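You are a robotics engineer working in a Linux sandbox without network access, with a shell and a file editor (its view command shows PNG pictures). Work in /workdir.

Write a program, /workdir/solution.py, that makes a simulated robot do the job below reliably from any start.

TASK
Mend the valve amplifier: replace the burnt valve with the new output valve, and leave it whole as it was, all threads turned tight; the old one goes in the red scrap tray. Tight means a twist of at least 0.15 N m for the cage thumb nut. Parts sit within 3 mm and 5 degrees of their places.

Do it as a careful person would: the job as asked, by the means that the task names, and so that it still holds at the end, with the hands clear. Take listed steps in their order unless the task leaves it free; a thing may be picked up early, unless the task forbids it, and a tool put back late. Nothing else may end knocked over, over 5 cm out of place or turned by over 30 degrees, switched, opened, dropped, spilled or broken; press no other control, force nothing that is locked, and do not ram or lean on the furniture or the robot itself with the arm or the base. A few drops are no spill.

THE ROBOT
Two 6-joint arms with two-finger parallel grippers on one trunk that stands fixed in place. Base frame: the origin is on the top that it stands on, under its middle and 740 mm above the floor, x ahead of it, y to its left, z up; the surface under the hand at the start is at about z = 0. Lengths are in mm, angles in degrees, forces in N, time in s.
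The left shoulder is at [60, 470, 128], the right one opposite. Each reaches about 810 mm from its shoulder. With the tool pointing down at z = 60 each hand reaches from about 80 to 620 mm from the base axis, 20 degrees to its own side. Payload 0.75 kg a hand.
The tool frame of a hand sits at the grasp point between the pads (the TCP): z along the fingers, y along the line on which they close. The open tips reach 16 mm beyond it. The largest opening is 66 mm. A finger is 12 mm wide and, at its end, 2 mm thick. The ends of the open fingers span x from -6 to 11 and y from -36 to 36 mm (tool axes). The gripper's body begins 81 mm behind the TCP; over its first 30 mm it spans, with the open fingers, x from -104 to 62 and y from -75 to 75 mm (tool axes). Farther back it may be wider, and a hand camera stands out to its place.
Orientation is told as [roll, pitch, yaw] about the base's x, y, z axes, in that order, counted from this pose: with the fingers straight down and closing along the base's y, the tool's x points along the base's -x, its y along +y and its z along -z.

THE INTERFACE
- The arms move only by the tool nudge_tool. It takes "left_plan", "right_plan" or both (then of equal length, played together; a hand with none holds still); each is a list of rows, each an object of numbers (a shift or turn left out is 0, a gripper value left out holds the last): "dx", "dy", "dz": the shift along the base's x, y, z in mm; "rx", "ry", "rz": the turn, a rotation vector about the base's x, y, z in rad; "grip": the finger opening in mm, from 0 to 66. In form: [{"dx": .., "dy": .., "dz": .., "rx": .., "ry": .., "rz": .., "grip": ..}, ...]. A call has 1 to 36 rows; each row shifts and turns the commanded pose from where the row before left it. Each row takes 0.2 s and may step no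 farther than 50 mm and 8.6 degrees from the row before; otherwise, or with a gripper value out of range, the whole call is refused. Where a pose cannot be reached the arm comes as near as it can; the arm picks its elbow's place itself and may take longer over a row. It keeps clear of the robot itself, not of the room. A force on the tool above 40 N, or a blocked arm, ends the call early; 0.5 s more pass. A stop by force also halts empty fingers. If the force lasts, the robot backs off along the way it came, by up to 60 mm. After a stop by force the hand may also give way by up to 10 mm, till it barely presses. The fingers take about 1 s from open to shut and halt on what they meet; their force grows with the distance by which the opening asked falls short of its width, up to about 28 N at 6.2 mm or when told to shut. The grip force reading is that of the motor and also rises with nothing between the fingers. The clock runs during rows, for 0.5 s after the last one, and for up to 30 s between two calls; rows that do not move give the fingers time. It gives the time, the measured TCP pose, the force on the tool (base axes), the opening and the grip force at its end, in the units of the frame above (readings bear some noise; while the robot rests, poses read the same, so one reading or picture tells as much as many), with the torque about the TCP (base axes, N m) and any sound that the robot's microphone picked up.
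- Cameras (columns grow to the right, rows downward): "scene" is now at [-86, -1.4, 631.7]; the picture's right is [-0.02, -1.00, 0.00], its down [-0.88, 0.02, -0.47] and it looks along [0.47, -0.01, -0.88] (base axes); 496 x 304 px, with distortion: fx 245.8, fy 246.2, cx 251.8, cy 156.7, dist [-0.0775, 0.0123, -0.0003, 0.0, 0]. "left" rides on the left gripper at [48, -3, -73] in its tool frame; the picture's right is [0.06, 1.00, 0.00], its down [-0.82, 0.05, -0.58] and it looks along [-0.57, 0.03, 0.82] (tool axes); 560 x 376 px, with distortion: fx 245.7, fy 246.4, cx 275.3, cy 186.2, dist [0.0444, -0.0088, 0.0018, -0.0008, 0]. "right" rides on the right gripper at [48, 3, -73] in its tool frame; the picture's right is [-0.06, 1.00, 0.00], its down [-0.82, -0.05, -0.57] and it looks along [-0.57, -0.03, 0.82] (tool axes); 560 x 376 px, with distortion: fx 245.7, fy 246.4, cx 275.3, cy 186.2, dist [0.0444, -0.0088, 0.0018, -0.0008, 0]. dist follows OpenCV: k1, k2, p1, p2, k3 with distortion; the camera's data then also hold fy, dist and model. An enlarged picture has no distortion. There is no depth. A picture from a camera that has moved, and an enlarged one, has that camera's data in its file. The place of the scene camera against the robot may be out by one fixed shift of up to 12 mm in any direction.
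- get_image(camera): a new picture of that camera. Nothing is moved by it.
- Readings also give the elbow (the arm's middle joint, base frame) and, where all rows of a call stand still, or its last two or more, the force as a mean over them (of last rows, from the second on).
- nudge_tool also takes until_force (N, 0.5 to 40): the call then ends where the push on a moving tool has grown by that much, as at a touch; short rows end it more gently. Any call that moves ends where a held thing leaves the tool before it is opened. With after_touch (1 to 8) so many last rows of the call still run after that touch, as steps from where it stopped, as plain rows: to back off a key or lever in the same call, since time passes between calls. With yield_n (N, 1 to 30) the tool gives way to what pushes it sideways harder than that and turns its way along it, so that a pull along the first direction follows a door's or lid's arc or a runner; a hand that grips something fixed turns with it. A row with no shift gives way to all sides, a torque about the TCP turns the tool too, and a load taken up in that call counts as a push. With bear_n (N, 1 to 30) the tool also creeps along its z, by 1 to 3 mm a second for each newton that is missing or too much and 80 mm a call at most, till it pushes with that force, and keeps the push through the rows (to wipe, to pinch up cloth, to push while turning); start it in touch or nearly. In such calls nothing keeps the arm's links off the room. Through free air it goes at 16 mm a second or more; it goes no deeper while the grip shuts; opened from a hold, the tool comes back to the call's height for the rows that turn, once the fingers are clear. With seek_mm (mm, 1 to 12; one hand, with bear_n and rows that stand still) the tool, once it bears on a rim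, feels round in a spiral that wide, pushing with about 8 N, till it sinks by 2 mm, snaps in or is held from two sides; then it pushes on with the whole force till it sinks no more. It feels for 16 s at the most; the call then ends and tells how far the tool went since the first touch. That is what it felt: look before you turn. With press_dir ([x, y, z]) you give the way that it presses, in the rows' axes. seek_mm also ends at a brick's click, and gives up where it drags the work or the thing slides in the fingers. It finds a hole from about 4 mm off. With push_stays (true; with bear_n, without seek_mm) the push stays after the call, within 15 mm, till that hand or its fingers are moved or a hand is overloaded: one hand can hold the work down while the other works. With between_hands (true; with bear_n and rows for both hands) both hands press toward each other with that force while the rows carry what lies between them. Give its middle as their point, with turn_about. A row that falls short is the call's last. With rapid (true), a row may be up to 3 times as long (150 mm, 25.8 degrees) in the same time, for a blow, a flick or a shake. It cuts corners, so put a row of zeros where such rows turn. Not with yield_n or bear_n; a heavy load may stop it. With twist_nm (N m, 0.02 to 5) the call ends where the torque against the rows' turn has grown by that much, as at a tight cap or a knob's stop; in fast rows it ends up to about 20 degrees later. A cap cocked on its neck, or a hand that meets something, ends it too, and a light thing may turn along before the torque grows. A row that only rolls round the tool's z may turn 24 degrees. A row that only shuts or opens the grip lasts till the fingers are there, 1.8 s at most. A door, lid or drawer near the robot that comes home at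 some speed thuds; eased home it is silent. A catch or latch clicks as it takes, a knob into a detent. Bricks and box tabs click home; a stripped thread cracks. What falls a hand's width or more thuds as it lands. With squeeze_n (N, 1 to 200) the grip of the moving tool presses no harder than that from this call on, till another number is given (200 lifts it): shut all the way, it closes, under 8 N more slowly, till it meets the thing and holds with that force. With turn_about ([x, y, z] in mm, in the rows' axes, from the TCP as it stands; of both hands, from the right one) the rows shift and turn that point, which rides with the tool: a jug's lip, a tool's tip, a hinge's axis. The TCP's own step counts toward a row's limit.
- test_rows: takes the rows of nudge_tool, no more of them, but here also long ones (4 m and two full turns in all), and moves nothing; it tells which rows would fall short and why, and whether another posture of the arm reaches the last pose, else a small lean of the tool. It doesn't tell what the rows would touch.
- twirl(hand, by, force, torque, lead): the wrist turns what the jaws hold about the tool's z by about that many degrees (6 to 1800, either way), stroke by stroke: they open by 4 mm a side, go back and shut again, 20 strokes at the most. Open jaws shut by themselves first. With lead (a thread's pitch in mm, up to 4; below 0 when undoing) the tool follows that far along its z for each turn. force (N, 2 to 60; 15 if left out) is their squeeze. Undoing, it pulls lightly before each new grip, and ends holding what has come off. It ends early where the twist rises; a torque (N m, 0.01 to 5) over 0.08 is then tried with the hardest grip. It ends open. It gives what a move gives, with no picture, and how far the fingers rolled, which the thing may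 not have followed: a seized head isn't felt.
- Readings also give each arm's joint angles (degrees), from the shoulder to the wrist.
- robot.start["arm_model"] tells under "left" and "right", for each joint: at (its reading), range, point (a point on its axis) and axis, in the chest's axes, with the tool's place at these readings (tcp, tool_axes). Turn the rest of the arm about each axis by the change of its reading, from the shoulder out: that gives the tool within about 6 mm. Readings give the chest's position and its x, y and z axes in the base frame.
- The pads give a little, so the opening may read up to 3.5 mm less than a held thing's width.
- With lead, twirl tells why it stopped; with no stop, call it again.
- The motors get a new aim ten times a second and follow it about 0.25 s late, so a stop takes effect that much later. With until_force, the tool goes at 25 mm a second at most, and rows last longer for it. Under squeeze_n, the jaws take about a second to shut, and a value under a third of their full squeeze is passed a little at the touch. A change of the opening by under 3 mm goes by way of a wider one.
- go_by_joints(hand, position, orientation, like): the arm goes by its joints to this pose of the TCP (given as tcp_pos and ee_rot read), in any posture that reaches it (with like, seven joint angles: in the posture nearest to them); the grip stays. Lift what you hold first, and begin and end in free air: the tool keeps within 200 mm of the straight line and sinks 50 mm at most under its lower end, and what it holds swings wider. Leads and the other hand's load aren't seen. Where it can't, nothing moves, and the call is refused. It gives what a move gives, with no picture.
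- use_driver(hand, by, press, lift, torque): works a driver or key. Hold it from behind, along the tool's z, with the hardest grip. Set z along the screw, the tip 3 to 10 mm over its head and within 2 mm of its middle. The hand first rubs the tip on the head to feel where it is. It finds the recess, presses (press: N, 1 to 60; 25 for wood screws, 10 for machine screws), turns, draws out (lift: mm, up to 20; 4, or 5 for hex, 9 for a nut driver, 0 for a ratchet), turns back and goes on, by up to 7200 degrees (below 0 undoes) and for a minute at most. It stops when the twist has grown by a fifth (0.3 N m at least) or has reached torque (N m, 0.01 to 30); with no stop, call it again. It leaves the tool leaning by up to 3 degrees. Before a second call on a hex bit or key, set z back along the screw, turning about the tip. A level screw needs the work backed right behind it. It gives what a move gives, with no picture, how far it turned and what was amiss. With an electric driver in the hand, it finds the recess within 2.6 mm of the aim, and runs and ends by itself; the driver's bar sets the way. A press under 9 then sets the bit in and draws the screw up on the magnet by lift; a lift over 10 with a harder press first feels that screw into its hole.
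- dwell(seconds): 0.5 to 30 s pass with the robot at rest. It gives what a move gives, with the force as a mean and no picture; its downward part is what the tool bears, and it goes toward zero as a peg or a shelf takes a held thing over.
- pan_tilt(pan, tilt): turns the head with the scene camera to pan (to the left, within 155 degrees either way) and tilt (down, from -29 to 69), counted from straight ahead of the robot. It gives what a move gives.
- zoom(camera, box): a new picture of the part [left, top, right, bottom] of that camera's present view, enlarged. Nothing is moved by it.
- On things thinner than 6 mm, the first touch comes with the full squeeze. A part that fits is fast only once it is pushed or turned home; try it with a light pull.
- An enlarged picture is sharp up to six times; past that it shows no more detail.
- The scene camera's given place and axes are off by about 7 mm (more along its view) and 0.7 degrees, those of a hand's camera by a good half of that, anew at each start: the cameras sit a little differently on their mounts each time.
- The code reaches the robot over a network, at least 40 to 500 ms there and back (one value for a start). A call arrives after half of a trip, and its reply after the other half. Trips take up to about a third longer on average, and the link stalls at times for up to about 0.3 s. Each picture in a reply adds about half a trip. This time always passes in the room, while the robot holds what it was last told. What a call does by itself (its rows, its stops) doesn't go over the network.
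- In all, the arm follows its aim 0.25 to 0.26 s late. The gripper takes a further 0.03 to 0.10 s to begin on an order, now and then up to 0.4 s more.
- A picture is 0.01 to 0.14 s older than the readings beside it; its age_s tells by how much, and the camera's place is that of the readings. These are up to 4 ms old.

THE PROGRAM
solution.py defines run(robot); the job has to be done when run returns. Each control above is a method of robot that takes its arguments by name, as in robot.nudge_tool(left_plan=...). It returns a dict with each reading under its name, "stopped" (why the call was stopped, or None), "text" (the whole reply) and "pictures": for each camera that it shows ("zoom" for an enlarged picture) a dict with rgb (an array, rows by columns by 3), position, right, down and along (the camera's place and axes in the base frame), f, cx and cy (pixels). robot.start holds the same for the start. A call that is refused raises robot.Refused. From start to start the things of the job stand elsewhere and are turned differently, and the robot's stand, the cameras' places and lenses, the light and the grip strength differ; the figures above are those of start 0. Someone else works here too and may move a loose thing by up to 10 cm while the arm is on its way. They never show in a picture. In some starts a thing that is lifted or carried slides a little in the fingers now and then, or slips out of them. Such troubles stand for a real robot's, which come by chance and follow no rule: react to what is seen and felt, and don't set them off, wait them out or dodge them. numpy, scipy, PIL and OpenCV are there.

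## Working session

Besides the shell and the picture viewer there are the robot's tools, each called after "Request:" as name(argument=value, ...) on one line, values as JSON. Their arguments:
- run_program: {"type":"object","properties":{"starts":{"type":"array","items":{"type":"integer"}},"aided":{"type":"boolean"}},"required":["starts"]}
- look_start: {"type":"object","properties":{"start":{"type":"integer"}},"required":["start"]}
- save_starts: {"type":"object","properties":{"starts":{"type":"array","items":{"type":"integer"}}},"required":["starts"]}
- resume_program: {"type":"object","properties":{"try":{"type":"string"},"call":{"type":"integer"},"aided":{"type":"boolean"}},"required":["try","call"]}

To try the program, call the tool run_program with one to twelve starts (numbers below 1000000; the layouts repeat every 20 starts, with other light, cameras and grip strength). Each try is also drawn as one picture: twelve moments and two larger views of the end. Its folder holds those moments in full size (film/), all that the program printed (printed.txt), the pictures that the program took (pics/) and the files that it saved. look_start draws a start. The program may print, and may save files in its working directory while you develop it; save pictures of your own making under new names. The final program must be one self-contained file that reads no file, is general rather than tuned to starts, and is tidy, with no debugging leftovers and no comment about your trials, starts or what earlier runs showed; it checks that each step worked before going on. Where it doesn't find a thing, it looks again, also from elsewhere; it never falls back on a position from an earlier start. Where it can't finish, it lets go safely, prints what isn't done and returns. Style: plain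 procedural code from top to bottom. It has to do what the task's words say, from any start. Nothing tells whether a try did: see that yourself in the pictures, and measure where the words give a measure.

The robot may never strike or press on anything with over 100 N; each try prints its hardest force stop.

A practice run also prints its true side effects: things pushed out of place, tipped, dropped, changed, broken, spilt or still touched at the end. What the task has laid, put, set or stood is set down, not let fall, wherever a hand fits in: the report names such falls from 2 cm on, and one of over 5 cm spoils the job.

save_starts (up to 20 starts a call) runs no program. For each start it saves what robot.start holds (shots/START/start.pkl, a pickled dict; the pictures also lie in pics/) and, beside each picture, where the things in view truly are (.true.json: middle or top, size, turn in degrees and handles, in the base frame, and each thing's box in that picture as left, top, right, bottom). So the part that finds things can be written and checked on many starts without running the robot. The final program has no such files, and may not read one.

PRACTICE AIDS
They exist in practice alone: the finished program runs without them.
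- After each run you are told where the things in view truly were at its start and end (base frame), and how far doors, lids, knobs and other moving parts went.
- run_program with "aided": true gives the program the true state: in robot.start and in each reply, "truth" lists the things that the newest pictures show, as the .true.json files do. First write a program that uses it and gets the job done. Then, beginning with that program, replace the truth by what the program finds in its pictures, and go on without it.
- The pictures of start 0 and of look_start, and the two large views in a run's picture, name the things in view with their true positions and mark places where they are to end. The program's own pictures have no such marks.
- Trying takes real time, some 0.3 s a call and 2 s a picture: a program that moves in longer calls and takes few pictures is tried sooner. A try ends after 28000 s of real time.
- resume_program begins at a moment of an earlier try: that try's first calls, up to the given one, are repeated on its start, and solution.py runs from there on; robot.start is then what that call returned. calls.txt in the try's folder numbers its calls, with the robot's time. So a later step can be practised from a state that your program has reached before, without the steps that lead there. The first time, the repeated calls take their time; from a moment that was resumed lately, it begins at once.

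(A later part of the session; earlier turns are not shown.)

```bash
cd /workdir; cat dev/p4_see.py; cat dev/p2_arm.py
```

```text
# ---------------------------------------------------------------- finding things

CELL = 4.
TABLE = lattice(np.arange(-440, 300, CELL), span(700, CELL), 0).reshape(185, -1, 3)
AMP_HULLS = [corners(box) for box in AMP_BOXES + (KNOBS,)]
AMP_HULLS += [KINDS['valve']['hull'] + (0, y, 57) for y in (-VALVE_Y, VALVE_Y)]


def scene_view():
    """A picture of the scene camera, placed in the amplifier's frame."""
    return placed(make_view(call('get_image', camera='scene')['pictures']['scene']), S['scene_fix'])


def enlarged(view, point, radius, hand=None):
    """A new picture of the part of the view that lies within the radius of the point."""
    size = np.array(view['hidden'].shape[::-1])
    half = size / size[1] * min(view['f'][1] * radius / np.linalg.norm(point - view['T'][:3, 3]), size[1] / 2)
    middle = np.clip(project(view, point), half, size - half)
    reply = call('zoom', camera=hand or 'scene', box=np.r_[middle - half, middle + half].tolist())
    return dict(make_view(reply['pictures']['zoom']), T=view['T'])


def spot_amp():
    """Sets the amplifier's frame from the scene camera. Tells whether the amplifier is there."""
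    view, T0 = scene_view(), inv(S['amp']) @ frame((250, 0, 0))
    doubt = spread(10, (1, 1, 4))
    steps = lattice(span(196, 7), span(280, 7), 0, 0, 0, span(24, 6) * DEG)
    for _, x in best_steps(view, amp_shape, T0, steps, T0[:3, 3], (20, 20, 1, 1, 1, .3), 4):
        T = fit([view], amp_shape, shifted(T0, x), doubt, reaches=(3, 2, 2))['T']
        close = enlarged(view, put(T, (50, 0, 70)), 125)
        found = fit([close], amp_shape, T, doubt)
        dbg_fit('amp', [close], amp_shape, found)
        if found['score'] > 0.5:
            level = frame(found['T'][:3, 3] * [1, 1, 0], turn(UP * yaw_of(found['T']) * DEG))
            dbg('amp moved by', level[:3, 3], yaw_of(level))
            S['amp'], S['scene_fix'] = S['amp'] @ level, inv(found['T']) @ S['scene_fix']
            S['at'] = {name: T if mounted(name) else inv(level) @ T for name, T in S['at'].items()}
            for hand in SIDE:
                S[hand]['cov'][6:12, 6:12] += spread(1.5, 0.15)
            return True
    return False


def find_amp():
    for pan, tilt in ((0, 62), (0, 56), (18, 62), (-18, 62)):
        call('pan_tilt', pan=pan, tilt=tilt)
        if spot_amp():
            return
    raise Missed('the amplifier is not to be seen')


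def tints(view):
    """Maps of the picture's colours. The table's own colour is the commonest one round the amplifier."""
    rgb = cv2.GaussianBlur(view['rgb'].astype(np.float32), (0, 0), 0.7) + 8
    r, g, b = np.moveaxis(rgb, 2, 0)
    hue = np.dstack([np.log(r / g), np.log(b / g), np.log(g)])
    uv = project(view, lattice(np.arange(-180, 120, 12), span(420, 12), 0))
    seen = in_sight(view, uv)
    off = hue - np.median(sample(hue, uv[seen] if seen.any() else uv), 0)
    table = (np.hypot(off[..., 0], off[..., 1]) < 0.13) & (off[..., 2] > -0.9) & (off[..., 2] < 0.6)
    red, glare = (r > 2 * g) & (r > 2 * b) & (g < 1.3 * b), (r > 245) & (g > 215) & (g > b + 30)
    return dict(table=table, tray=red, nut=(g > 1.55 * b) & (r > g) & (r < 1.65 * g) | glare, valve=~(table | red),
                dark=~red & (off[..., 2] < -0.6), cage=~table & (off[..., 2] < -0.5))


def disc(cells):
    return cv2.getStructuringElement(cv2.MORPH_ELLIPSE, (cells, cells))


def from_shoulders(P, hands=SIDE):
    """How far the points are from the nearest of the arms' upright axes."""
    base = put(S['amp'], P)
    return np.min([np.linalg.norm((base - S[hand]['model']['point'][0])[..., :2], axis=-1) for hand in hands], 0)


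def from_above(view, image, z):
    """The image as a map of the level z, and where that map is known."""
    uv = project(view, TABLE + z * UP)
    known = in_sight(view, uv)
    return sample(image.astype(np.float32), uv) * known, known


def without_known(view, but=(), more=AMP_HULLS):
    view = dict(view)
    for P in [put(T, kind(name)['hull']) for name, T in S['at'].items() if name not in S['lost'].union(but)] + more:
        hide(view, P, 3)
    return view


def map_table(view):
    """Notes how far each place on the table is from things that have no model here, and from the table's edge.
    Whatever stands farther back than the amplifier, like its leaflet, is taken to be tall."""
    free = from_above(view, tints(view)['table'] | without_known(view)['hidden'], 0)[0] > 0.5
    free = cv2.morphologyEx(free.astype(np.uint8), cv2.MORPH_CLOSE, np.ones((3, 3)))
    behind_amp = from_above(view, without_known(view, S['at'])['hidden'], 0)[0] > 0.5
    low = (free * ~behind_amp | (TABLE[..., 0] < 150)).astype(np.uint8)
    S['clutter'] = [cv2.distanceTransform(np.pad(free, 1), cv2.DIST_L2, 3)[1:-1, 1:-1] * CELL,
                    cv2.distanceTransform(low, cv2.DIST_L2, 3) * CELL]
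    dbg_map(np.hstack(S['clutter']))


def clutter_distance(P):
    """How far the points are from the low things on the table, and from the tall ones, which lean back."""
    if S['clutter'] is None:
        return np.full(P.shape[:-1], 1e3)
    found = []
    for distance, slope, top in zip(S['clutter'], (0, 0.25), (25, 280)):
        cell = np.round((P[..., :2] - P[..., 2:] * [slope, 0] - TABLE[0, 0, :2]) / CELL).astype(int)
        cell = np.clip(cell, 0, np.array(TABLE.shape[:2]) - 1)
        found.append(np.maximum(distance[cell[..., 0], cell[..., 1]], P[..., 2] - top))
    return np.minimum(*found)


def related(name):
    """The thing, with what it may lie in or hold."""
    return [name] + ['tray'] * (name == 'burnt valve' or name in S['lost']) + ['burnt valve'] * (name == 'tray')


def in_tray(point):
    return 'tray' in S['at'] and (np.abs(put(inv(S['at']['tray']), point)) < [45, 70, 40]).all()


def spot_under(name, point):
    """The place under the point on which a thing would rest: the deck, the tray's floor or the table."""
    if -36 < point[0] < 132 and abs(point[1]) < 150 and point[2] > DECK:
        return np.r_[point[:2], DECK]
    return np.r_[point[:2], 4 * (name != 'tray' and in_tray(point * [1, 1, 0]))]


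def likely_spots(view, name):
    """Places on the table and on the amplifier's deck where the colours suggest the thing, the likeliest first."""
    size, cue = np.ptp(kind(name)['hull'], axis=0).mean() / CELL, name.split()[-1]
    colours, base, spots = tints(view), put(S['amp'], TABLE), []
    round_about = cv2.GaussianBlur(from_above(view, colours['table'], 0)[0], (0, 0), 1.3 * size)
    possible = (from_shoulders(TABLE) > 130) & (np.hypot(base[..., 0], base[..., 1]) > 55) & (base[..., 0] > -85)
    possible &= round_about > 0.1
    on_deck = (TABLE[..., 0] > -36) & (TABLE[..., 0] < 132) & (np.abs(TABLE[..., 1]) < 150)
    was, roam = (S['at'][name][:2, 3], 300 if name in S['lost'] else 150) if name in S['at'] else ((-80, 0), 500)
    near = np.exp(-((TABLE[..., :2] - was) ** 2).sum(2) / roam ** 2)
    for level, allowed in ((0, possible & ~on_deck & (TABLE[..., 0] < 230)), (DECK, on_deck)):
        image = colours['dark' if level and cue == 'valve' else cue]
        seen = from_above(without_known(view, related(name), AMP_HULLS[bool(level):]), image,
                          level + 0.7 * middle_of(name)[2])[0]
        if cue == 'valve':
            seen = seen * (cv2.dilate(cv2.morphologyEx(seen, cv2.MORPH_OPEN, disc(12)), disc(5)) < 0.5)
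        if cue == 'tray':
            seen = cv2.morphologyEx(seen, cv2.MORPH_CLOSE, disc(15))
        merit = cv2.GaussianBlur(seen, (0, 0), size / 3) - 1.5 * cv2.GaussianBlur(seen, (0, 0), size)
        merit = merit * (merit > 0.06) * allowed
        for _ in range(10):
            best = np.unravel_index(merit.argmax(), merit.shape)
            if merit[best] > 0:
                spots.append((merit[best] * near[best], spot_under(name, TABLE[best] + (level + 1) * UP)))
            merit[np.linalg.norm(TABLE - TABLE[best], axis=2) < max(45, 3 * size)] = 0
    return [spot for _, spot in sorted(spots, key=lambda s: -s[0])]


def resting(name, spot, tilt=0., azimuth=0.):
    """Pose of a thing that rests on a level surface with its middle over the spot."""
    R = turn(UP * azimuth * DEG) @ turn((0, tilt * DEG, 0))
    return frame(spot - (R @ middle_of(name)) * [1, 1, 0] - (kind(name)['hull'] @ R[2]).min() * UP, R)


def tilt_of(T):
    return np.degrees(np.arccos(np.clip(T[2, 2], -1, 1)))


def lean_of(T):
    return 180 - tilt_of(T)


def doubt_for(name, T, mm, degrees):
    """A spread of poses, in which a round thing keeps its turn about its own axis."""
    keep = np.eye(6)
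    keep[3:, 3:] -= is_round(name) * np.outer(T[:3, 2], T[:3, 2])
    return keep @ spread(np.array(mm), degrees) @ keep


def looks_like(view, name, T):
    """Whether the colours at this pose are those of the thing."""
    middle = np.broadcast_to(middle_of(name), kind(name)['hull'].shape)
    uv = project(view, put(T, np.vstack([middle + k * (kind(name)['hull'] - middle) for k in (.3, .6, .8)])))
    uv = uv[in_sight(view, uv)]
    return len(uv) > 5 and sample(tints(view)[name.split()[-1]].astype(np.float32), uv).mean() > 0.3


def recognise(view, name, spot, reach, fine):
    """The best fit of the thing, in any way that it can rest, within that reach of the spot."""
    shape, maps, guesses = kind(name)['shape'], edge_maps(view), []
    for tilt in kind(name)['tilts']:
        turns = not is_round(name) or tilt % 180 > 0
        steps = lattice(span(reach, fine), span(reach, fine), 0, 0, 0, span(10 * turns, 10) * DEG)
        found = []
        for azimuth in (0,) if not turns else range(0, 360, 30) if is_round(name) else range(-90, 90, 30):
            T = resting(name, spot, tilt, azimuth)
            found += [(merit, shifted(T, x, spot)) for merit, x in best_steps(view, shape, T, steps, spot, 6, 2, maps)]
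        guesses += [T for _, T in sorted(found, key=lambda f: -f[0])[:3]]
    fits = [fit([view], shape, T, doubt_for(name, T, (4, 4, 1), (.4, .4, 8)), put(T, middle_of(name))) for T in guesses]
    return max(fits, key=lambda f: f['count'] * (f['score'] - 0.4))


def search(view, name, hand=None):
    """Looks for the thing in the view: where it was, and wherever else it seems to be."""
    size = np.linalg.norm(np.ptp(kind(name)['hull'], axis=0))
    spots = likely_spots(view, name)[:6]
    if name in S['lost']:
        spots.append(SEATS[name][:3, 3])
    elif name in S['at']:
        spots.insert(0, spot_under(name, put(S['at'][name], middle_of(name))))
    for spot in spots:
        close = enlarged(view, spot + middle_of(name) / 2, 0.45 * size + 45, hand)
        close = without_known(close, related(name), AMP_HULLS[-2:])
        found = recognise(close, name, spot, 14 + size / 5, 1.5 + size / 120)
        dbg_fit(f'{name} at {spot}', [close], kind(name)['shape'], found)
        if found['score'] > 0.5 and found['count'] > 40 and looks_like(close, name, found['T']):
            S['at'][name] = found['T']
            S['lost'].discard(name)
            return True
    return False


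def sight(hand, view, name, reach=0.):
    """Corrects the pose of a thing that lies before the hand. Tells whether it is there."""
    T, shape, view = S['at'][name], kind(name)['shape'], placed(view, tool(hand))
    middle, starts, trust = put(T, middle_of(name)), [np.zeros(6)], kind(name)['trust']
    if reach:
        turns = span(0 if is_round(name) and tilt_of(T) < 20 else 4, 2) * DEG
        steps = lattice(span(reach, 1.5), span(reach, 1.5), span(4, 4) * trust, 0, 0, turns)
        starts += [x for _, x in best_steps(view, shape, T, steps, middle, (5, 5, 20, 1, 1, 1), 3)]
    doubt = doubt_for(name, T, (8, 8, 3 * trust + lean_of(tool(hand)) / 25), (1, 1, 6))
    found = max((fit([view], shape, T, doubt, middle, (6, 4, 3, 2, 2), x) for x in starts), key=lambda f: f['score'])
    dbg_fit('sight ' + name, [view], shape, found)
    if found['score'] < 0.38 or found['count'] < 20:
        return False
    S['at'][name] = found['T']
    return True


def check_hold(hand, view):
    """Measures how the held thing sits between the fingers."""
    H = S[hand]
    name, T = H['held'], H['hold']
    shape, pad, trust = kind(name)['shape'], np.array(kind(name)['pad'], float), kind(name)['trust']
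    doubt = doubt_for(name, T, (3, 0.5, 4 * trust), (1, 8 * trust, 1))
    found = fit([view], shape, T, doubt, pad, (6, 4, 3, 2, 2))
    if found['score'] < 0.7:
        steps = lattice(span(9, 1), 0, np.arange(-6, 17, 1.5) * trust, 0, span(24, 2) * DEG * trust, 0)
        found = max([found] + [fit([view], shape, T, doubt, pad, (6, 4, 3, 2, 2), x) for _, x in
                               best_steps(view, shape, T, steps, pad, (3, 3, 4, 1, .1, 1), 4)], key=lambda f: f['score'])
    dbg_fit('hold ' + name, [view], shape, found)
    if found['score'] > 0.45:
        H['hold'] = found['T']
    return found['score'] > 0.45


def find_stripe(view, T):
    """The pose T of a valve, turned about its axis so that it has its white stripe where the view shows it; or None."""
    a, eye = np.arange(360) * DEG, put(inv(T), view['T'][:3, 3])
    normal = np.c_[-np.cos(a), -np.sin(a), 0 * a]
    uv = project(view, put(T, 16.2 * normal[:, None] + np.linspace(19, 29, 6)[:, None] * UP))
    facing = (normal @ eye - 16.2 > 0.25 * (np.hypot(eye[0], eye[1]) - 16.2)) & in_sight(view, uv).all(1)
    bright = np.median(sample(view['rgb'].astype(np.float32).mean(2), uv), 1) + 10
    inner, before, after = (np.mean([np.roll(bright, k) for k in ks], 0)
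                            for ks in (range(-6, 7), range(10, 16), range(-15, -9)))
    merit = np.where(facing, inner / np.maximum(before, after), 0)
    best = merit.argmax()
    dbg('stripe', best, merit[best], inner[best], facing.sum())
    if merit[best] < 1.6:
        return None
    weight = np.maximum(np.roll(bright, 11 - best)[:23] - (before[best] + after[best] + inner[best]) / 3, 0)
    return T @ frame(R=turn(UP * (best + weight @ np.arange(-11, 12) / weight.sum()) * DEG))
# ---------------------------------------------------------------- the arms, and where their hands truly are

# The errors of an arm: joint offsets, the shift and turn of its foot and of its tool, and what is left locally.
ERROR_SIZES = np.r_[np.array([1.5, 1.5, 1.5, 3.5, 3, 3]) * DEG, [10] * 3, [1 * DEG] * 3, [1] * 3, [.3 * DEG] * 3,
                    [1] * 3, [.25 * DEG] * 3]
POSE_WEIGHTS = np.array([1, 1, 1, 150, 150, 150])


def chain(hand, q):
    """For rows of joint angles (rad): the axes and points of the six joints, and the tool's pose as it is read."""
    arm, q = S[hand]['model'], np.atleast_2d(q)
    T, axes, points = np.tile(np.eye(4), (len(q), 1, 1)), [], []
    for axis, point, angle in zip(arm['axis'], arm['point'], (q - arm['at']).T):
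        axes.append(T[:, :3, :3] @ axis)
        points.append(T[:, :3, :3] @ point + T[:, :3, 3])
        K, joint = np.cross(np.eye(3), axis), np.tile(np.eye(4), (len(q), 1, 1))
        joint[:, :3, :3] += np.sin(angle)[:, None, None] * K + (1 - np.cos(angle))[:, None, None] * (K @ K)
        joint[:, :3, 3] = point - joint[:, :3, :3] @ point
        T = T @ joint
    return np.stack(axes, 1), np.stack(points, 1), T @ arm['tool']


def reading(hand, q):
    return chain(hand, q)[2][0]


def true_chain(hand, q):
    """The same as chain, with the arm's errors as they are known, in the amplifier's frame."""
    errors = S[hand]['errors']
    axes, points, T = chain(hand, q + errors[:6])
    foot = shifted(np.eye(4), errors[6:12], S[hand]['model']['point'][0])
    T = foot @ T @ frame(errors[12:15], turn(errors[15:18]))
    T[:, :3, 3] += errors[18:21]
    T[:, :3, :3] = turn(errors[21:24]) @ T[:, :3, :3]
    foot = inv(S['amp']) @ foot
    return axes @ foot[:3, :3].T, put(foot, points), inv(S['amp']) @ T


def tool(hand):
    """The best guess at the true pose of the tool, in the amplifier's frame."""
    return true_chain(hand, S[hand]['q'])[2][0]


def solve(hand, T, q, model=true_chain):
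    """The joint angles near q at which the tool is at T, or None."""
    for _ in range(40):
        axes, points, now = (part[0] for part in model(hand, q))
        miss = between(now, T) * POSE_WEIGHTS
        if np.linalg.norm(miss) < 0.02:
            return q
        J = np.vstack([np.cross(axes, now[:3, 3] - points).T, axes.T]) * POSE_WEIGHTS[:, None]
        q = q + np.linalg.solve(J.T @ J + 20 * np.eye(6), J.T @ miss) / max(1, np.linalg.norm(miss) / 80)
    return None


def note_reading(hand, T):
    rough = np.array(S['now'][hand + '_joint angles'])[JOINTS] * DEG
    q = solve(hand, T, rough, chain)
    S[hand]['q'] = rough if q is None or np.abs(q - rough).max() > 0.1 else q


def call(name, **arguments):
    reply = getattr(S['robot'], name)(**arguments)
    S['heard'] += [row for row in reply['text'].splitlines() if row.startswith('heard')]
    if 'left_tcp_pos' in reply:
        before, S['now'] = S.get('now'), reply
        for hand in SIDE:
            if not before or any(before[hand + key] != reply[hand + key] for key in ('_tcp_pos', '_ee_rot')):
                R = Rot.from_euler('xyz', reply[hand + '_ee_rot'], degrees=True).as_matrix() @ FINGERS_DOWN
                note_reading(hand, frame(reply[hand + '_tcp_pos'] + S[hand]['bias'], R))
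    return reply


def gap(hand):
    return S['now'][hand + '_finger_gap']


def nominal_mount(hand):
    s = SIDE[hand]
    axes = [[0.0599 * s, 0.9982, 0], [-0.8168, 0.049 * s, -0.575], [-0.574, 0.0344 * s, 0.8182]]
    return frame((47.7, -2.9 * s, -73.9), Rot.from_matrix(np.array(axes).T).as_matrix())


def look(hand):
    """A picture of a hand's camera, placed in the tool's frame."""
    H = S[hand]
    view = make_view(call('get_image', camera=hand)['pictures'][hand])
    read = view['T'] @ inv(nominal_mount(hand))
    note_reading(hand, read)
    H['bias'] = H['bias'] + 0.4 * np.clip(read[:3, 3] - S['now'][hand + '_tcp_pos'] - H['bias'], -1, 1)
    view['T'] = H['mount']
    for s in (1, -1):
        hide(view, (FINGER_HULL + [0, gap(hand) / 2, 0]) * [1, s, 1])
    other = inv(tool(hand)) @ tool(OTHER[hand])
    if np.linalg.norm(other[:3, 3]) < 350:
        for box in BODY_BOXES + ((-20, 20, -45, 45, -81, 16),):
            hide(view, put(other, corners(box)))
    return view


def placed(view, T):
    return dict(view, T=T @ view['T'])


def calibrate_camera(hand):
    """Finds the camera's place on the hand from the outline of the open fingers. Tells whether it matched."""
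    view, E, mount = look(hand), finger_shape(gap(hand)), nominal_mount(hand)
    view.update(T=mount, hidden=np.zeros_like(view['hidden']))
    steps = lattice(span(10, .5), span(10, .5), span(12, 1.5), 0, 0, 0)
    best = max((fit([view], lambda eye: E, np.eye(4), spread(4, .3), mount[:3, 3], (4, 3, 2, 2), x) for _, x in
                best_steps(view, lambda eye: E, np.eye(4), steps, mount[:3, 3], (2, 2, 4, 1, 1, 1), 6)),
               key=lambda f: f['score'])
    S[hand]['mount'] = inv(best['T']) @ mount
    dbg('mount', hand, best['score'], best['x'][:3], best['x'][3:] / DEG)
    return best['score'] > 0.75


def error_effects(hand):
    """How each error of the arm shifts and turns its tool, in the amplifier's frame."""
    axes, points, T = (part[0] for part in true_chain(hand, S[hand]['q']))
    tcp, base = T[:3, 3], np.kron(np.eye(2), S['amp'][:3, :3].T)
    lever = np.block([[np.eye(3), np.cross(np.eye(3), tcp - points[0]).T], [np.zeros((3, 3)), np.eye(3)]])
    return np.hstack([np.vstack([np.cross(axes, tcp - points).T, axes.T]), lever @ base,
                      np.kron(np.eye(2), T[:3, :3]), base])


def take_bearing(hand, view, wide=False):
    """Learns the arm's errors from the amplifier's edges in a picture of its camera. Tells whether they matched."""
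    H, view = S[hand], dict(view)
    if H['held']:
        hide(view, put(H['hold'], kind(H['held'])['hull']), 8)
    way = between(H['last_bearing'], reading(hand, H['q']))
    keep = np.exp(-0.002 - np.linalg.norm(way[:3]) / 150 - np.linalg.norm(way[3:]) / 2)
    fade = np.r_[np.ones(18), np.full(6, keep)]
    H['errors'], H['last_bearing'] = H['errors'] * fade, reading(hand, H['q'])
    H['cov'] = H['cov'] * np.outer(fade, fade) + np.diag((1 - fade ** 2) * ERROR_SIZES ** 2)
    J = error_effects(hand)
    T, cov = tool(hand), J @ H['cov'] @ J.T
    views, tcp, eye = [placed(view, T)], T[:3, 3], put(T, H['mount'][:3, 3])
    fits = [fit(views, amp_shape, np.eye(4), cov, tcp, reaches) for reaches in ((3, 2, 2), (8, 5, 3, 2, 2))]
    if max(f['score'] for f in fits) < 0.6 and fits[0]['count'] > 60 or wide:
        turns, maps, starts = lattice(0, 0, 0, *[span(9, 1) * DEG] * 3), edge_maps(view), []
        for offset in ((0, 0, 0), (9, 9, 0), (9, -9, 0), (-9, 9, 0), (-9, -9, 0)):
            steps = best_steps(views[0], amp_shape, frame(offset), turns, eye, .045, 2, maps)
            starts += [between(frame(tcp), shifted(frame(tcp + offset), x, eye)) for _, x in steps]
        fits += [fit(views, amp_shape, np.eye(4), cov, tcp, x=x) for x in starts]
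    best = max(fits, key=lambda f: f['score'] - 0.01 * min(np.linalg.norm(f['x'][:3]), 10))
    good = best['score'] > 0.4 + 0.01 * min(np.linalg.norm(best['x'][:3]), 10) and best['count'] > 40
    if good:
        gain = H['cov'] @ J.T @ np.linalg.inv(cov)
        for _ in range(2):
            H['errors'] = H['errors'] + gain @ between(tool(hand), inv(best['T']) @ T)
        H['cov'] = H['cov'] - gain @ (cov - np.linalg.inv(np.linalg.inv(cov) + best['info'])) @ gain.T
    dbg_fit('bearing ' + hand, views, amp_shape, best)
    return good


def begin(robot):
    S.clear()
    S.update(robot=robot, amp=np.eye(4), scene_fix=np.eye(4), clutter=None, lost=set(), heard=[], misses=[],
             at={name: T for name, T in SEATS.items() if name != 'new valve'})
    chest = np.array(robot.start['chest position'])
    for hand in SIDE:
        told = robot.start['arm_model'][hand]
        end = frame(told['tcp'] + chest, Rot.from_matrix(np.array(told['tool_axes']).T).as_matrix())
        axis, point = np.array(told['axis'])[JOINTS], np.array(told['point'])[JOINTS] + chest
        axis[5], point[5] = end[:3, 2] * np.sign(end[:3, 2] @ axis[5]), put(end, (0, 0, -95))
        model = dict(axis=axis / np.linalg.norm(axis, axis=1)[:, None], point=point, tool=end,
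                     at=np.array(told['at'])[JOINTS] * DEG, range=np.array(told['range'])[JOINTS] * DEG)
        S[hand] = dict(model=model, errors=np.zeros(24), cov=np.diag(ERROR_SIZES ** 2), mount=nominal_mount(hand),
                       bias=np.zeros(3), last_bearing=np.eye(4), sag=np.zeros(6), held=None, hold=None, aim=None,
                       nut_height=0., free_twists=[])
    call('dwell', seconds=0.5)
```

```bash
cd /workdir; cat dev/p1_base.py; cat dev/off.py; cat dev/mock.py; ls runs | tail -30
```

```text
import itertools

import cv2
import numpy as np
from scipy.sparse.csgraph import dijkstra
from scipy.spatial.transform import Rotation as Rot

S = {}                                   # everything that is learnt during one run
SIDE = {'left': 1, 'right': -1}
OTHER = {'left': 'right', 'right': 'left'}
DEG = np.pi / 180
UP = np.array([0., 0., 1.])
FINGERS_DOWN = np.diag([-1., 1., -1.])
JOINTS = [0, 1, 3, 4, 5, 6]


class Missed(Exception):
    """A step did not work out."""


# ---------------------------------------------------------------- frames

def frame(p=(0, 0, 0), R=np.eye(3)):
    T = np.eye(4)
    T[:3, :3], T[:3, 3] = R, p
    return T


def turn(v):
    return Rot.from_rotvec(np.array(v, float)).as_matrix()


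def inv(T):
    return frame(-T[:3, :3].T @ T[:3, 3], T[:3, :3].T)


def put(T, P):
    return np.asarray(P, float) @ T[:3, :3].T + T[:3, 3]


def shifted(T, x, pivot=None):
    """T shifted by x[:3] and turned by the rotation vector x[3:] about the pivot."""
    pivot = T[:3, 3] if pivot is None else pivot
    R = turn(x[3:])
    return frame(pivot + R @ (T[:3, 3] - pivot) + x[:3], R @ T[:3, :3])


def between(A, B):
    """The shift and the turn that take A to B."""
    return np.r_[B[:3, 3] - A[:3, 3], Rot.from_matrix(B[:3, :3] @ A[:3, :3].T).as_rotvec()]


def raised(T, dz):
    return frame(T[:3, 3] + dz * UP, T[:3, :3])


def upright(p, yaw):
    """Tool pose with the fingers straight down."""
    return frame(p, turn(UP * yaw * DEG) @ FINGERS_DOWN)


def wrap(angle):
    return (angle + 180) % 360 - 180


def yaw_of(T):
    """Turn of a thing, or of a tool that points down, about the vertical."""
    return np.degrees(np.arctan2(-T[0, 1], T[1, 1]))


def spread(mm, degrees):
    return np.diag(np.r_[np.ones(3) * mm, np.ones(3) * np.multiply(degrees, DEG)] ** 2)


def lattice(*axes):
    return np.stack(np.meshgrid(*[np.atleast_1d(a) for a in axes], indexing='ij'), -1).reshape(-1, len(axes)) * 1.


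def span(half, step):
    return np.arange(-half, half + step / 2, step)


# ---------------------------------------------------------------- pictures

def make_view(picture):
    R = Rot.from_matrix(np.array([picture['right'], picture['down'], picture['along']], float).T).as_matrix()
    rgb = np.ascontiguousarray(picture['rgb'])
    return dict(T=frame(picture['position'], R), f=np.array([picture['f'], picture.get('fy', picture['f'])]),
                c=np.array([picture['cx'], picture['cy']]), dist=np.array(picture.get('dist', np.zeros(5)), float),
                rgb=rgb, im=16 * np.sqrt(cv2.GaussianBlur(rgb.astype(np.float32), (0, 0), 0.6) + 4),
                hidden=np.zeros(rgb.shape[:2], bool))


def project(view, P):
    q = (np.asarray(P, float) - view['T'][:3, 3]) @ view['T'][:3, :3]
    depth = np.maximum(q[..., 2], 0.45 * np.hypot(q[..., 0], q[..., 1]) + 1e-6)
    x, y = q[..., 0] / depth, q[..., 1] / depth
    k1, k2, p1, p2, k3 = view['dist']
    r = x * x + y * y
    g = 1 + r * (k1 + r * (k2 + r * k3))
    return np.stack([x * g + 2 * p1 * x * y + p2 * (r + 2 * x * x),
                     y * g + p1 * (r + 2 * y * y) + 2 * p2 * x * y], -1) * view['f'] + view['c']


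def rays(view, uv):
    K = np.array([[view['f'][0], 0, view['c'][0]], [0, view['f'][1], view['c'][1]], [0, 0, 1]])
    n = cv2.undistortPoints(np.asarray(uv, float).reshape(-1, 1, 2), K, view['dist']).reshape(-1, 2)
    return np.c_[n, np.ones(len(n))] @ view['T'][:3, :3].T


def at_height(view, uv, z):
    eye, d = view['T'][:3, 3], rays(view, uv)
    return eye + d * ((z - eye[2]) / d[:, 2])[:, None]


def sample(image, uv):
    uv = np.asarray(uv, np.float32)
    flat = uv.reshape(-1, uv.shape[-2], 2)
    out = cv2.remap(image, flat[..., 0], flat[..., 1], cv2.INTER_LINEAR, borderMode=cv2.BORDER_REPLICATE)
    return out.reshape(uv.shape[:-1] + image.shape[2:])


def in_sight(view, uv, margin=3):
    h, w = view['hidden'].shape
    u, v = uv[..., 0], uv[..., 1]
    inside = (u > margin) & (u < w - 1 - margin) & (v > margin) & (v < h - 1 - margin)
    return inside & ~view['hidden'][np.clip(v, 0, h - 1).astype(int), np.clip(u, 0, w - 1).astype(int)]


def hide(view, P, margin=4):
    """Leaves out of the view what lies behind the hull of the points P."""
    mask = np.zeros(view['hidden'].shape, np.uint8)
    cv2.fillConvexPoly(mask, cv2.convexHull(np.round(project(view, P)).astype(np.int32)), 1)
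    view['hidden'] = view['hidden'] | (cv2.dilate(mask, np.ones((2 * margin + 1,) * 2)) > 0)


# ---------------------------------------------------------------- shapes: rows of edge points and their directions

def line(a, b, n):
    a, b = np.array(a, float), np.array(b, float)
    t = (np.arange(n) + 0.5) / n
    return np.c_[a + t[:, None] * (b - a), np.tile((b - a) / np.linalg.norm(b - a), (n, 1))]


def ring(centre, r, n, start=0., sweep=360.):
    a = (start + sweep * (np.arange(n) + 0.5) / n) * DEG
    return np.c_[centre[0] + r * np.cos(a), centre[1] + r * np.sin(a), np.full(n, float(centre[2])),
                 -np.sin(a), np.cos(a), np.zeros(n)]


def oblong(x0, x1, y0, y1, z, nx, ny, cut=2):
    return ([line((x, y0 + cut, z), (x, y1 - cut, z), ny) for x in (x0, x1)]
            + [line((x0 + cut, y, z), (x1 - cut, y, z), nx) for y in (y0, y1)])


def corners(box):
    return np.array([[x, y, z] for x in box[0:2] for y in box[2:4] for z in box[4:6]], float)


def unblocked(E, eye, boxes):
    """The edge points that no box (x0, x1, y0, y1, z0, z1) hides from the eye."""
    boxes = np.array(boxes, float)[:, None]
    d = eye - E[:, :3]
    d = np.where(np.abs(d) < 1e-6, 1e-6, d)
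    a, b = (boxes[..., 0::2] + 1.2 - E[:, :3]) / d, (boxes[..., 1::2] - 1.2 - E[:, :3]) / d
    near, far = np.minimum(a, b).max(-1), np.maximum(a, b).min(-1)
    return E[~((near < far) & (far > 0) & (near < 1)).any(0)]


STUD_Y, VALVE_Y, DECK = 122., 54., 56.
TRANSFORMERS = ((84.45, 114.5, 46.3, 130., DECK, 123.), (84.35, 114.3, -51., 14.8, DECK, 111.))
AMP_BOXES = ((-36, 132, -150, 150, 3, 55), (70, 129, 56, 119, DECK, 114), (72, 125, -43, 6, DECK, 104),
             (88, 112, -97, -73, DECK, 110), (92, 108, -135, -119, DECK, 101)) + TRANSFORMERS
KNOBS = (-52, -36, -135, 10, 12, 42)
SEATS = {'cage': frame((0, 0, DECK)), 'burnt valve': frame((0, 0, 57)), 'new valve': frame((0, 0, 57)),
         'left nut': frame((0, STUD_Y, 58)), 'right nut': frame((0, -STUD_Y, 58))}


def mounted(name):
    return np.array_equal(S['at'].get(name), SEATS.get(name, 0))


def cage_edges():
    E = oblong(-27.1, 27.1, -80.1, 80.1, 96, 12, 36, 5) + oblong(-27.1, 27.1, -80.1, 80.1, 81.1, 8, 24, 5)
    for s in (1, -1):
        E += [line((x, s * 84, 0.6), (x, s * 131, 0.6), 12) for x in (-13.25, 13.25)]
        E.append(line((-9, s * 136.3, 0.6), (9, s * 136.3, 0.6), 6))
    return np.vstack(E)


def amp_shape(eye):
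    """The amplifier, with the parts that are on it now; the origin is on the table under the middle socket."""
    E = oblong(-35.8, 132.5, -150, 150, 55.2, 40, 70) + oblong(-35.8, 132.5, -150, 150, 3.4, 20, 35)
    E += [ring((x, y, DECK), 3.45, 12) for x in (-27.45, 124.15) for y in (-141.25, 141.25)]
    for x0, x1, y0, y1, _, top in TRANSFORMERS:
        E += oblong(x0, x1, y0, y1, top, 7, 18)
        E += [line((x, y, 60), (x, y, top - 2), 10) for x in (x0, x1) for y in (y0, y1)]
    E += [ring((100.3, -84.3, 111.8), 14.6, 24), ring((100.6, -127.3, 102.4), 10.3, 16)]
    boxes = list(AMP_BOXES)
    if mounted('cage'):
        E.append(cage_edges() + [0, 0, DECK, 0, 0, 0])
        boxes.append((-27, 27, -80, 80, DECK, 152))
    else:
        middle = [0] * (mounted('burnt valve') or mounted('new valve'))
        boxes += [(-15, 15, y - 15, y + 15, DECK, 143) for y in [-VALVE_Y, VALVE_Y] + middle]
    for hand, s in SIDE.items():
        if mounted(hand + ' nut'):
            E.append(ring((0, s * STUD_Y, 76.3), 11.9, 32))
            boxes.append((-11, 11, s * STUD_Y - 11, s * STUD_Y + 11, 66, 76))
    return unblocked(np.vstack(E), eye, boxes)


def cage_shape(eye):
    """The cage with the slots in its top; a slot's near edge is the cleaner one."""
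    E = [line((-15, y + side, 96), (15, y + side, 96), 6 if side * (eye[1] - y) > 0 else 2)
         for y in span(66, 11) for side in (-2, 2)]
    return unblocked(np.vstack(E + [cage_edges()]), eye, [(-27, 27, -80, 80, 0, 96)])


def tray_shape(eye):
    E = oblong(-49.7, 49.7, -74.7, 74.7, 34, 24, 36, 12) + oblong(-50, 50, -75, 75, 0, 16, 24, 12)
    return unblocked(np.vstack(E), eye, [(-50, 50, -75, 75, 0, 34)])


def outline(eye, solid):
    """The outline of a convex body that is round about its z, given by its profile (r, z) from the bottom up."""
    far, side, path = np.hypot(eye[0], eye[1]), np.arctan2(eye[1], eye[0]), []
    for (r0, z0), (r1, z1) in zip([(0, solid[0][1])] + solid, solid + [(0, solid[-1][1])]):
        facing = np.arccos(np.clip((r0 * (z1 - z0) + (r1 - r0) * (eye[2] - z0)) / ((z1 - z0) * far + 1e-9), -1, 1))
        path += [(facing, r0, z0), (facing, r1, z1)]
    path = np.array(path)
    way = np.r_[0, np.cumsum(np.hypot(np.diff(path[:, 0]) * path[1:, 1], np.hypot(*np.diff(path[:, 1:], axis=0).T)))]
    a, r, z = (np.interp(np.arange(1, way[-1], 2)[:, None] + [0, .01], way, column) for column in path.T)
    P = np.vstack([np.dstack([r * np.cos(side + s * a), r * np.sin(side + s * a), z])[np.sin(a[:, 0]) > 1e-6]
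                   for s in (1, -1)])
    return np.c_[P[:, 0], 100 * (P[:, 1] - P[:, 0])]


def round_shape(eye, solids, rings):
    """Edges of a thing that is round about its z: the outlines of its solid parts, and rings (r, z) that show on it."""
    E = np.vstack([outline(eye, solid) for solid in solids])
    E = np.vstack([E[~np.isin(E[:, 2], [z for _, z in rings])]] + [ring((0, 0, z), r, 40) for r, z in rings])
    way = (eye - E[:, :3]) / np.linalg.norm(eye - E[:, :3], axis=1)[:, None]
    P = E[:, None, :3] + way[:, None] * np.geomspace(1, 90, 40)[:, None]
    inside = [np.hypot(P[..., 0], P[..., 1]) < np.interp(P[..., 2], *np.array(solid).T[::-1], 0, 0) - 0.4
              for solid in solids]
    return E[~np.any(inside, (0, 2))]


def nut_shape(eye):
    return round_shape(eye, [[(7, 0), (7, 10)], [(11.9, 10.5), (11.9, 18.3)]], [(7, 0), (11.9, 10.5), (11.9, 18.3)])


VALVE_BASE, VALVE_TOP = [(15.9, 14), (15.9, 33)], [(14.75, 74), (13.2, 81), (8.05, 85.7)]


def valve_shape(eye):
    """The origin is at the tip of the spigot, and the white stripe faces -x. Two discs show through the glass."""
    return round_shape(eye, [VALVE_BASE, [(12.6, 68), (14.75, 72.9)] + VALVE_TOP],
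                       [(15.9, 33), (14.4, 33.7), (12.6, 39.65), (12.6, 68), (14.75, 72.9), (8.05, 85.7)])


def burnt_shape(eye):
    """The glass of the burnt valve is brown, under a long white top."""
    return round_shape(eye, [VALVE_BASE, [(14.4, 33.7), (14.4, 63.75)], [(14.75, 63.75)] + VALVE_TOP],
                       [(14.4, 33.7), (14.75, 63.75)])


def finger_shape(gap):
    E = []
    for s in (1, -1):
        E += [line((7.7, s * (gap / 2 + .1), 16), (0.1, s * gap / 2, 15.45), 10),
              line((-0.88, s * (gap / 2 - .05), 15.4), (-22.93, s * (gap / 2 + 6.08), -45), 40)[1:],
              line((8.63, s * (gap / 2 + 1.93), 16), (15.96, s * (gap / 2 + 17.22), -20), 30)[1:]]
    return np.vstack(E)


FINGER_HULL = np.array([[9, 0, 16], [-1, 0, 16], [9, 2, 16], [-28, 7.6, -60], [16, 17.2, -20], [22, 45, -45],
                        [0, 45, -62], [0, 7.6, -62]])


def hoops(*sizes):
    return np.vstack([ring((0, 0, z), r, 8, 22.5)[:, :3] for r, z in sizes])


# For each kind of thing: its edges, points on its outside, the boxes that it fills and their rounding, the tilts at
# which it can rest, the height at which it is gripped, where that point then lies in the tool's frame, how far the
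# fingers go down round it, the opening before and after, its weight, the points that have to meet their places, and
# how far one picture can be trusted on its height and tilt.
KINDS = {
    'nut': dict(shape=nut_shape, hull=hoops((7, 0), (12, 10), (12, 19)), boxes=[(-4, 4, -4, 4, 6, 12)], rounding=8,
                tilts=(0, 64, 90, 180), set_downs=(0, 12, 64, 90, 100, 180), grip=14.5, pad=(1.5, 0, 9), depth=20, wide=36, width=22.4, weight=0.4,
                tips=[(0, 0, 0), (0, 0, 10)], trust=0.05),
    'valve': dict(shape=valve_shape, hull=hoops((4, 0), (16, 14), (16, 34), (15, 55), (15, 76), (8, 86)),
                  boxes=[(0, 0, 0, 0, 16, 72)], rounding=16,
                  tilts=(0, 92), set_downs=(0, 92), grip=66, pad=(1.5, 0, 8), depth=36, wide=42, width=27.6, weight=0.4,
                  tips=[(0, 0, 0), (0, 0, 20)], trust=1),
    'cage': dict(shape=cage_shape, hull=np.vstack([lattice((-27, 27), span(80, 32), (0, 48, 96)),
                                                   lattice((-13, 13), (-136, -110, 110, 136), 0)]),
                 boxes=[(-27, 27, -80, 80, 0, 96), (-13, 13, -136, 136, 0, 2)], rounding=0,
                 tilts=(0,), set_downs=(0,), grip=88.5, pad=(0, 0, 5), depth=27, wide=66, width=53.4, weight=2,
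                 tips=[(0, STUD_Y, 0), (0, -STUD_Y, 0)], trust=1),
    'tray': dict(shape=tray_shape, hull=corners((-50, 50, -75, 75, 0, 34)), rounding=0, tilts=(0,), trust=1,
                 boxes=[(-50, 50, -75, 75, 0, 4), (-50, -45, -75, 75, 0, 34), (45, 50, -75, 75, 0, 34),
                        (-50, 50, -75, -70, 0, 34), (-50, 50, 70, 75, 0, 34)])}
KINDS['burnt valve'] = dict(KINDS['valve'], shape=burnt_shape)


def kind(name):
    return KINDS.get(name) or KINDS[name.split()[-1]]


def is_round(name):
    return name.endswith(('nut', 'valve'))


def middle_of(name):
    return kind(name)['hull'][:, 2].max() / 2 * UP


# ---------------------------------------------------------------- fitting shapes to pictures

def picture_edges(view, T, E):
    uv = project(view, put(T, E[:, :3]))
    t = project(view, put(T, E[:, :3] + 0.5 * E[:, 3:])) - uv
    return uv, t / (np.linalg.norm(t, axis=1)[:, None] + 1e-9)


def nearest_edges(view, T, shape, reach):
    """For each edge point of the shape: the edge next to it in the picture, its normal, and a weight."""
    E = shape(put(inv(T), view['T'][:3, 3]))
    uv, t = picture_edges(view, T, E)
    ok = in_sight(view, uv)
    E, uv, t = E[ok], uv[ok], t[ok]
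    n = np.c_[-t[:, 1], t[:, 0]]
    if not len(E):
        return E[:, :3], uv, n, np.zeros(0)
    s = np.arange(-reach - 1.5, reach + 1.51, 0.5)
    profile = sum(sample(view['im'], (uv + k * t)[:, None] + s[None, :, None] * n[:, None]) for k in (-1, 0, 1)) / 3
    g, s = np.linalg.norm(profile[:, 4:] - profile[:, :-4], axis=2) / 2, s[2:-2]
    peak = (g[:, 1:-1] >= g[:, :-2]) & (g[:, 1:-1] > g[:, 2:])
    merit = peak * np.sqrt(g[:, 1:-1]) * np.exp(-0.5 * (s[1:-1] / (0.7 * reach)) ** 2)
    i, k = merit.argmax(1) + 1, np.arange(len(E))
    before, best, after = g[k, i - 1], g[k, i], g[k, i + 1]
    offset = np.clip(s[i] + 0.25 * (before - after) / np.minimum(before - 2 * best + after, -1e-6), -reach, reach)
    return E[:, :3], uv + offset[:, None] * n, n, np.clip((best - 2) / 8, 0, 1) * (merit.max(1) > 0)


def fit(views, shape, T0, cov, pivot=None, reaches=(8, 5, 3, 2, 2), x=np.zeros(6)):
    """Pose of a shape from its edges in the views, with T0 and cov as what was known before.
    Gives the pose, its step x from T0, the share of edges that match, and the information of the pictures."""
    L = np.linalg.cholesky(cov + spread(1e-4, 1e-4))
    z = np.linalg.solve(L, x)
    for reach in reaches:
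        found = [(view,) + nearest_edges(view, shifted(T0, L @ z, pivot), shape, reach) for view in views]
        weight = np.concatenate([f[4] for f in found])
        if len(weight) < 12:
            return dict(T=T0, x=np.zeros(6), score=0., count=0, info=np.zeros((6, 6)))

        def misses(step):
            T = shifted(T0, step, pivot)
            return np.concatenate([((project(v, put(T, P)) - uv) * n).sum(1) for v, P, uv, n, _ in found])

        for _ in range(3):
            r = misses(L @ z)
            J = np.stack([(misses(L @ z + e * h) - r) / h for e, h in zip(np.eye(6), [.01] * 3 + [1e-4] * 3)], 1)
            W = weight / (1 + (r / (0.25 * reach)) ** 2) ** 2 / 2
            info = J.T @ (J * W[:, None])
            z = z - np.linalg.solve(L.T @ info @ L + np.eye(6), L.T @ J.T @ (W * r) + z)
    match = weight * np.exp(-misses(L @ z) ** 2)
    return dict(T=shifted(T0, L @ z, pivot), x=L @ z, score=match.mean(), count=len(weight), info=info)


def edge_maps(view):
    """For twelve directions: how much of an edge of that direction lies near each pixel."""
    im = cv2.GaussianBlur(view['im'], (0, 0), 0.8)
    gx, gy = cv2.Sobel(im, -1, 1, 0) / 8, cv2.Sobel(im, -1, 0, 1) / 8
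    maps = []
    for a in np.arange(12) * np.pi / 12:
        along = np.linalg.norm(gx * np.cos(a) + gy * np.sin(a), axis=2)
        across = np.linalg.norm(gy * np.cos(a) - gx * np.sin(a), axis=2)
        m = np.clip((across - 2 * along - 1) / 5, 0, 1).astype(np.float32)
        m[view['hidden']] = 0.1
        m = cv2.GaussianBlur(cv2.dilate(m, np.ones((3, 3))), (0, 0), 1.5)
        maps.append(m - 0.5 * cv2.GaussianBlur(m, (0, 0), 12))
    return np.pad(np.array(maps), ((0, 0), (1, 1), (1, 1)))


def best_steps(view, shape, T0, steps, pivot, apart, n, maps=None):
    """The n steps from T0, a way apart, at which the shape lies best on the picture's edges, each with its merit."""
    maps = edge_maps(view) if maps is None else maps
    E = shape(put(inv(T0), view['T'][:3, 3]))
    E = E[::len(E) // 200 + 1]
    P, D = put(T0, E[:, :3]) - pivot, E[:, 3:] @ T0[:3, :3].T
    merit = []
    for part in np.array_split(steps, len(steps) // 1500 + 1):
        R = Rot.from_rotvec(part[:, 3:]).as_matrix().transpose(0, 2, 1)
        Q = P @ R + pivot + part[:, None, :3]
        uv = project(view, Q)
        t = project(view, Q + 0.5 * D @ R) - uv
        way = np.round(np.arctan2(t[..., 1], t[..., 0]) * 12 / np.pi).astype(int) % 12
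        merit.append(maps[way, np.clip(uv[..., 1] + 1.5, 0, maps.shape[1] - 1).astype(int),
                          np.clip(uv[..., 0] + 1.5, 0, maps.shape[2] - 1).astype(int)].sum(1) / np.sqrt(len(E) + 1))
    merit, best = np.concatenate(merit), []
    for _ in range(n):
        best.append((merit.max(), steps[merit.argmax()]))
        merit[np.linalg.norm((steps - best[-1][1]) / apart, axis=1) < 1] = -np.inf
    return best
# offline helpers
import pickle,json,glob,sys,time
for f in sorted(glob.glob('/workdir/dev/p[0-9]_*.py')): exec(open(f).read())
np.set_printoptions(precision=2,suppress=True,linewidth=220)
def dbg(*a): print(*[f'{x:.2f}' if isinstance(x,(float,np.floating)) else x for x in a])
def dbg_fit(tag,views,shape,f): dbg(tag,'score',f['score'],'n',f['count'],'x',f['x'][:3],f['x'][3:]/DEG)
def loadv(f):
    f=f[:-4] if f.endswith('.png') else f
    p=json.load(open(f+'.json')); p['rgb']=cv2.imread(f+'.png')[:,:,::-1].copy(); return make_view(p)
def overlay(view,T,shape,s=1):
    o=cv2.resize(np.ascontiguousarray(view['rgb'][:,:,::-1]),None,fx=s,fy=s,interpolation=cv2.INTER_CUBIC)
    if shape:
        E=shape(put(inv(T),view['T'][:3,3])); uv=project(view,put(T,E[:,:3]))
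        for u in uv[in_sight(view,uv)]:
            x,y=((u+.5)*s).astype(int); o[max(y-1,0):y+1,max(x-1,0):x+1]=(0,255,0)
    return o
def tile(ims,cols,out='/tmp/m.png'):
    h=max(i.shape[0] for i in ims); w=max(i.shape[1] for i in ims); rows=-(-len(ims)//cols)
    o=np.zeros((rows*h,cols*w,3),np.uint8)
    for k,i in enumerate(ims): o[k//cols*h:k//cols*h+i.shape[0],k%cols*w:k%cols*w+i.shape[1]]=i if i.ndim==3 else i[...,None]
    cv2.imwrite(out,o)
def dbg_map(m): pass
def show(*a): pass

def state(run,n):
    import zlib
    b=pickle.load(open(f'/workdir/runs/{run}/states.pkl','rb'))[n]
    S.clear(); S.update(pickle.loads(zlib.decompress(b) if b[0]==0x78 else b))
    fix_clutter()
    S.setdefault('heard',[]); S.setdefault('misses',[])
    for h in SIDE: S[h].setdefault('nut_height',0.); S[h].setdefault('free_twists',[])
def pose_str(T):
    R=T[:3,:3]@FINGERS_DOWN if T[2,2]<0 else T[:3,:3]
    y=yaw_of(T); tilt=Rot.from_matrix(R@turn(-UP*y*DEG)).as_rotvec()/DEG
    return f'{T[:3,3]} tilt {tilt[:2]} yaw {y:.1f}'
def tr(n): return ''
_C={}
def logs(run):
    if run not in _C:
        if len(_C)>1: _C.pop(next(iter(_C)))
        _C[run]=(pickle.load(open(f'/workdir/runs/{run}/log.pkl','rb')),pickle.load(open(f'/workdir/runs/{run}/states.pkl','rb')))
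    return _C[run]
def state(run,n):
    import zlib
    b=logs(run)[1][n]
    S.clear(); S.update(pickle.loads(zlib.decompress(b) if b[0]==0x78 else b))
    fix_clutter()
    S.setdefault('heard',[]); S.setdefault('misses',[])
    for h in SIDE: S[h].setdefault('nut_height',0.); S[h].setdefault('free_twists',[])
class Replay:
    class Refused(Exception): pass
    def __init__(s,r): s.r=r
    def get_image(s,**k): return s.r
def hand_view(run,n):
    """state before call n, and look() of that call"""
    name,a,r=logs(run)[0][n-1]; state(run,n-1); S['robot']=Replay(r); return a['camera'],look(a['camera'])
def lines(run,pat):
    import re
    return [(int(l[1:l.index(']')]),l.strip()) for l in open(f'/workdir/runs/{run}/dbg.txt') if l[0]=='[' and re.search(pat,l)]
def zoom_view(run,n):
    """the zoom of call n, placed in the amp frame with the state after it"""
    name,a,r=logs(run)[0][n-1]; state(run,n); v=make_view(r['pictures']['zoom']); c=a['camera']
    if c=='scene': return placed(v,S['scene_fix'])
    return dict(v,T=tool(c)@S[c]['mount'])
def true_at(run,n,name):
    L=logs(run)[0]
    for _,_,r in L[:n][::-1]:
        t=[x for x in r.get('truth',[]) if x['name']==name and 'centre' in x]
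        if t: break
    for _,_,r in L[:n][::-1]:
        c=[x for x in r.get('truth',[]) if x['name']=='amplifier chassis']
        if c: break
    c=np.array(c[0]['centre'])*[1,1,0]-[41,0,0]
    return [((np.array(x['centre'])-c).tolist(),x['yaw'],x['tilt']) for x in t]

def fix_clutter():
    c=S['clutter']
    if c is None: return
    c=np.array(c)*1.
    if c.ndim==2:
        c=np.vstack([c,np.zeros((15,c.shape[1]))]); t=np.maximum(np.maximum(190-TABLE[...,0],np.abs(TABLE[...,1])-280),0); c=np.array([c,t])
    S['clutter']=c
# planning test with ideal arms and ideal eyes
exec(open('/workdir/dev/off.py').read())
VERB=[1]
def dbg(*a):
    if VERB[0] and isinstance(a[0],str) and a[0] not in('settled','touched','survey') and (VERB[0]>1 or a[0]!='travel'): print(*[f'{x:.2f}' if isinstance(x,(float,np.floating)) else x for x in a])
class R0:
    class Refused(Exception): pass
def near_thing(hand):
    for n,T in S['at'].items():
        if n!='tray' and np.linalg.norm(put(T,kind(n)['grip']*UP)-put(tool(hand),kind(n)['pad']))<9: return n
def setgap(hand,o):
    if o is None: return
    n=S[hand]['held'] or near_thing(hand)
    S['now'][hand+'_finger_gap']=kind(n)['width'] if o==0 and n else o
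def play(plans,**k):
    for h,p in plans.items():
        rows_of(h,p)
        for a,o in p: setgap(h,o)
        S['now'][h+'_ft_torque']=[0,0,.4 if S[h]['nut_height']<0.2 else .1]
def follow(hand,Q,opening=None,push=None):
    S[hand]['q']=Q[-1]; S[hand]['aim']=Q[-1]; setgap(hand,opening)
    if push and push<0:
        if S[hand]['held'] and not (S[hand]['held'].endswith('nut') and tool(hand)[2,3]>60) or not S[hand]['held']:
            S[hand]['q']=solve(hand,raised(tool(hand),3),Q[-1])
        else: S[hand]['q']=solve(hand,raised(tool(hand),-3),Q[-1])
def call(name,**a):
    if name=='go_by_joints': S[a['hand']]['q']=np.array(a['like'])[JOINTS]*DEG
def look(hand): return dict(T=np.eye(4))
def scene_view(): return dict(T=inv(S['amp'])@frame((-86,0,630)))
def enlarged(v,*a): return v
def take_bearing(*a,**k): return True
def sight(*a): return True
def check_hold(*a): return True
def calibrate_camera(h): return True
def find_amp(): pass
def map_table(v): pass
def search(v,name,hand=None): S['lost'].discard(name); return name in S['at']
def find_stripe(v,T): return T
def touch_down(hand,T,hs): move(hand,T); return 0
def fresh():
    state('018_start7',19); S['robot']=R0
def search(v,name,hand=None):
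    S['lost'].discard(name)
    if name in S['at'] and is_round(name):
        T=S['at'][name]; t=tilt_of(T); best=min(kind(name)['tilts'],key=lambda a:abs(a-t))
        if abs(best-t)>3:
            ax=np.cross(UP,T[:3,2]); ax/=np.linalg.norm(ax); m=put(T,middle_of(name))
            T=shifted(T,np.r_[0,0,0,ax*(best-t)*DEG],m); T[2,3]-=put(T,kind(name)['hull'])[:,2].min(); S['at'][name]=T
    return name in S['at']
def check_stripe(h): pass
_src=open('/workdir/dev/p4_see.py').read()
exec(_src[_src.index('def map_table'):_src.index('def clutter_distance')].replace('def map_table','def real_map'))
def from_run(run,n=None):
    L=logs(run)[0]
    n=n or [k for k,l in lines(run,'STEP undoing')][0]
    m=[i+1 for i,(nm,a,r) in enumerate(L[:n]) if nm=='get_image' and a['camera']=='scene'][-1]
    state(run,n); S['robot']=R0
    real_map(placed(make_view(L[m-1][2]['pictures']['scene']),S['scene_fix']))
024_start15
024_start18
024_start2
024_start3
024_start4
024_start5
024_start6
024_start7
024_start8
024_start9
025_start3
026_start15
027_start15
027_start18
027_start2
027_start3
027_start8
027_start9
028_start100
028_start101
028_start104
028_start105
028_start106
028_start110
028_start111
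028_start112
028_start114
028_start116
028_start117
028_start119
```

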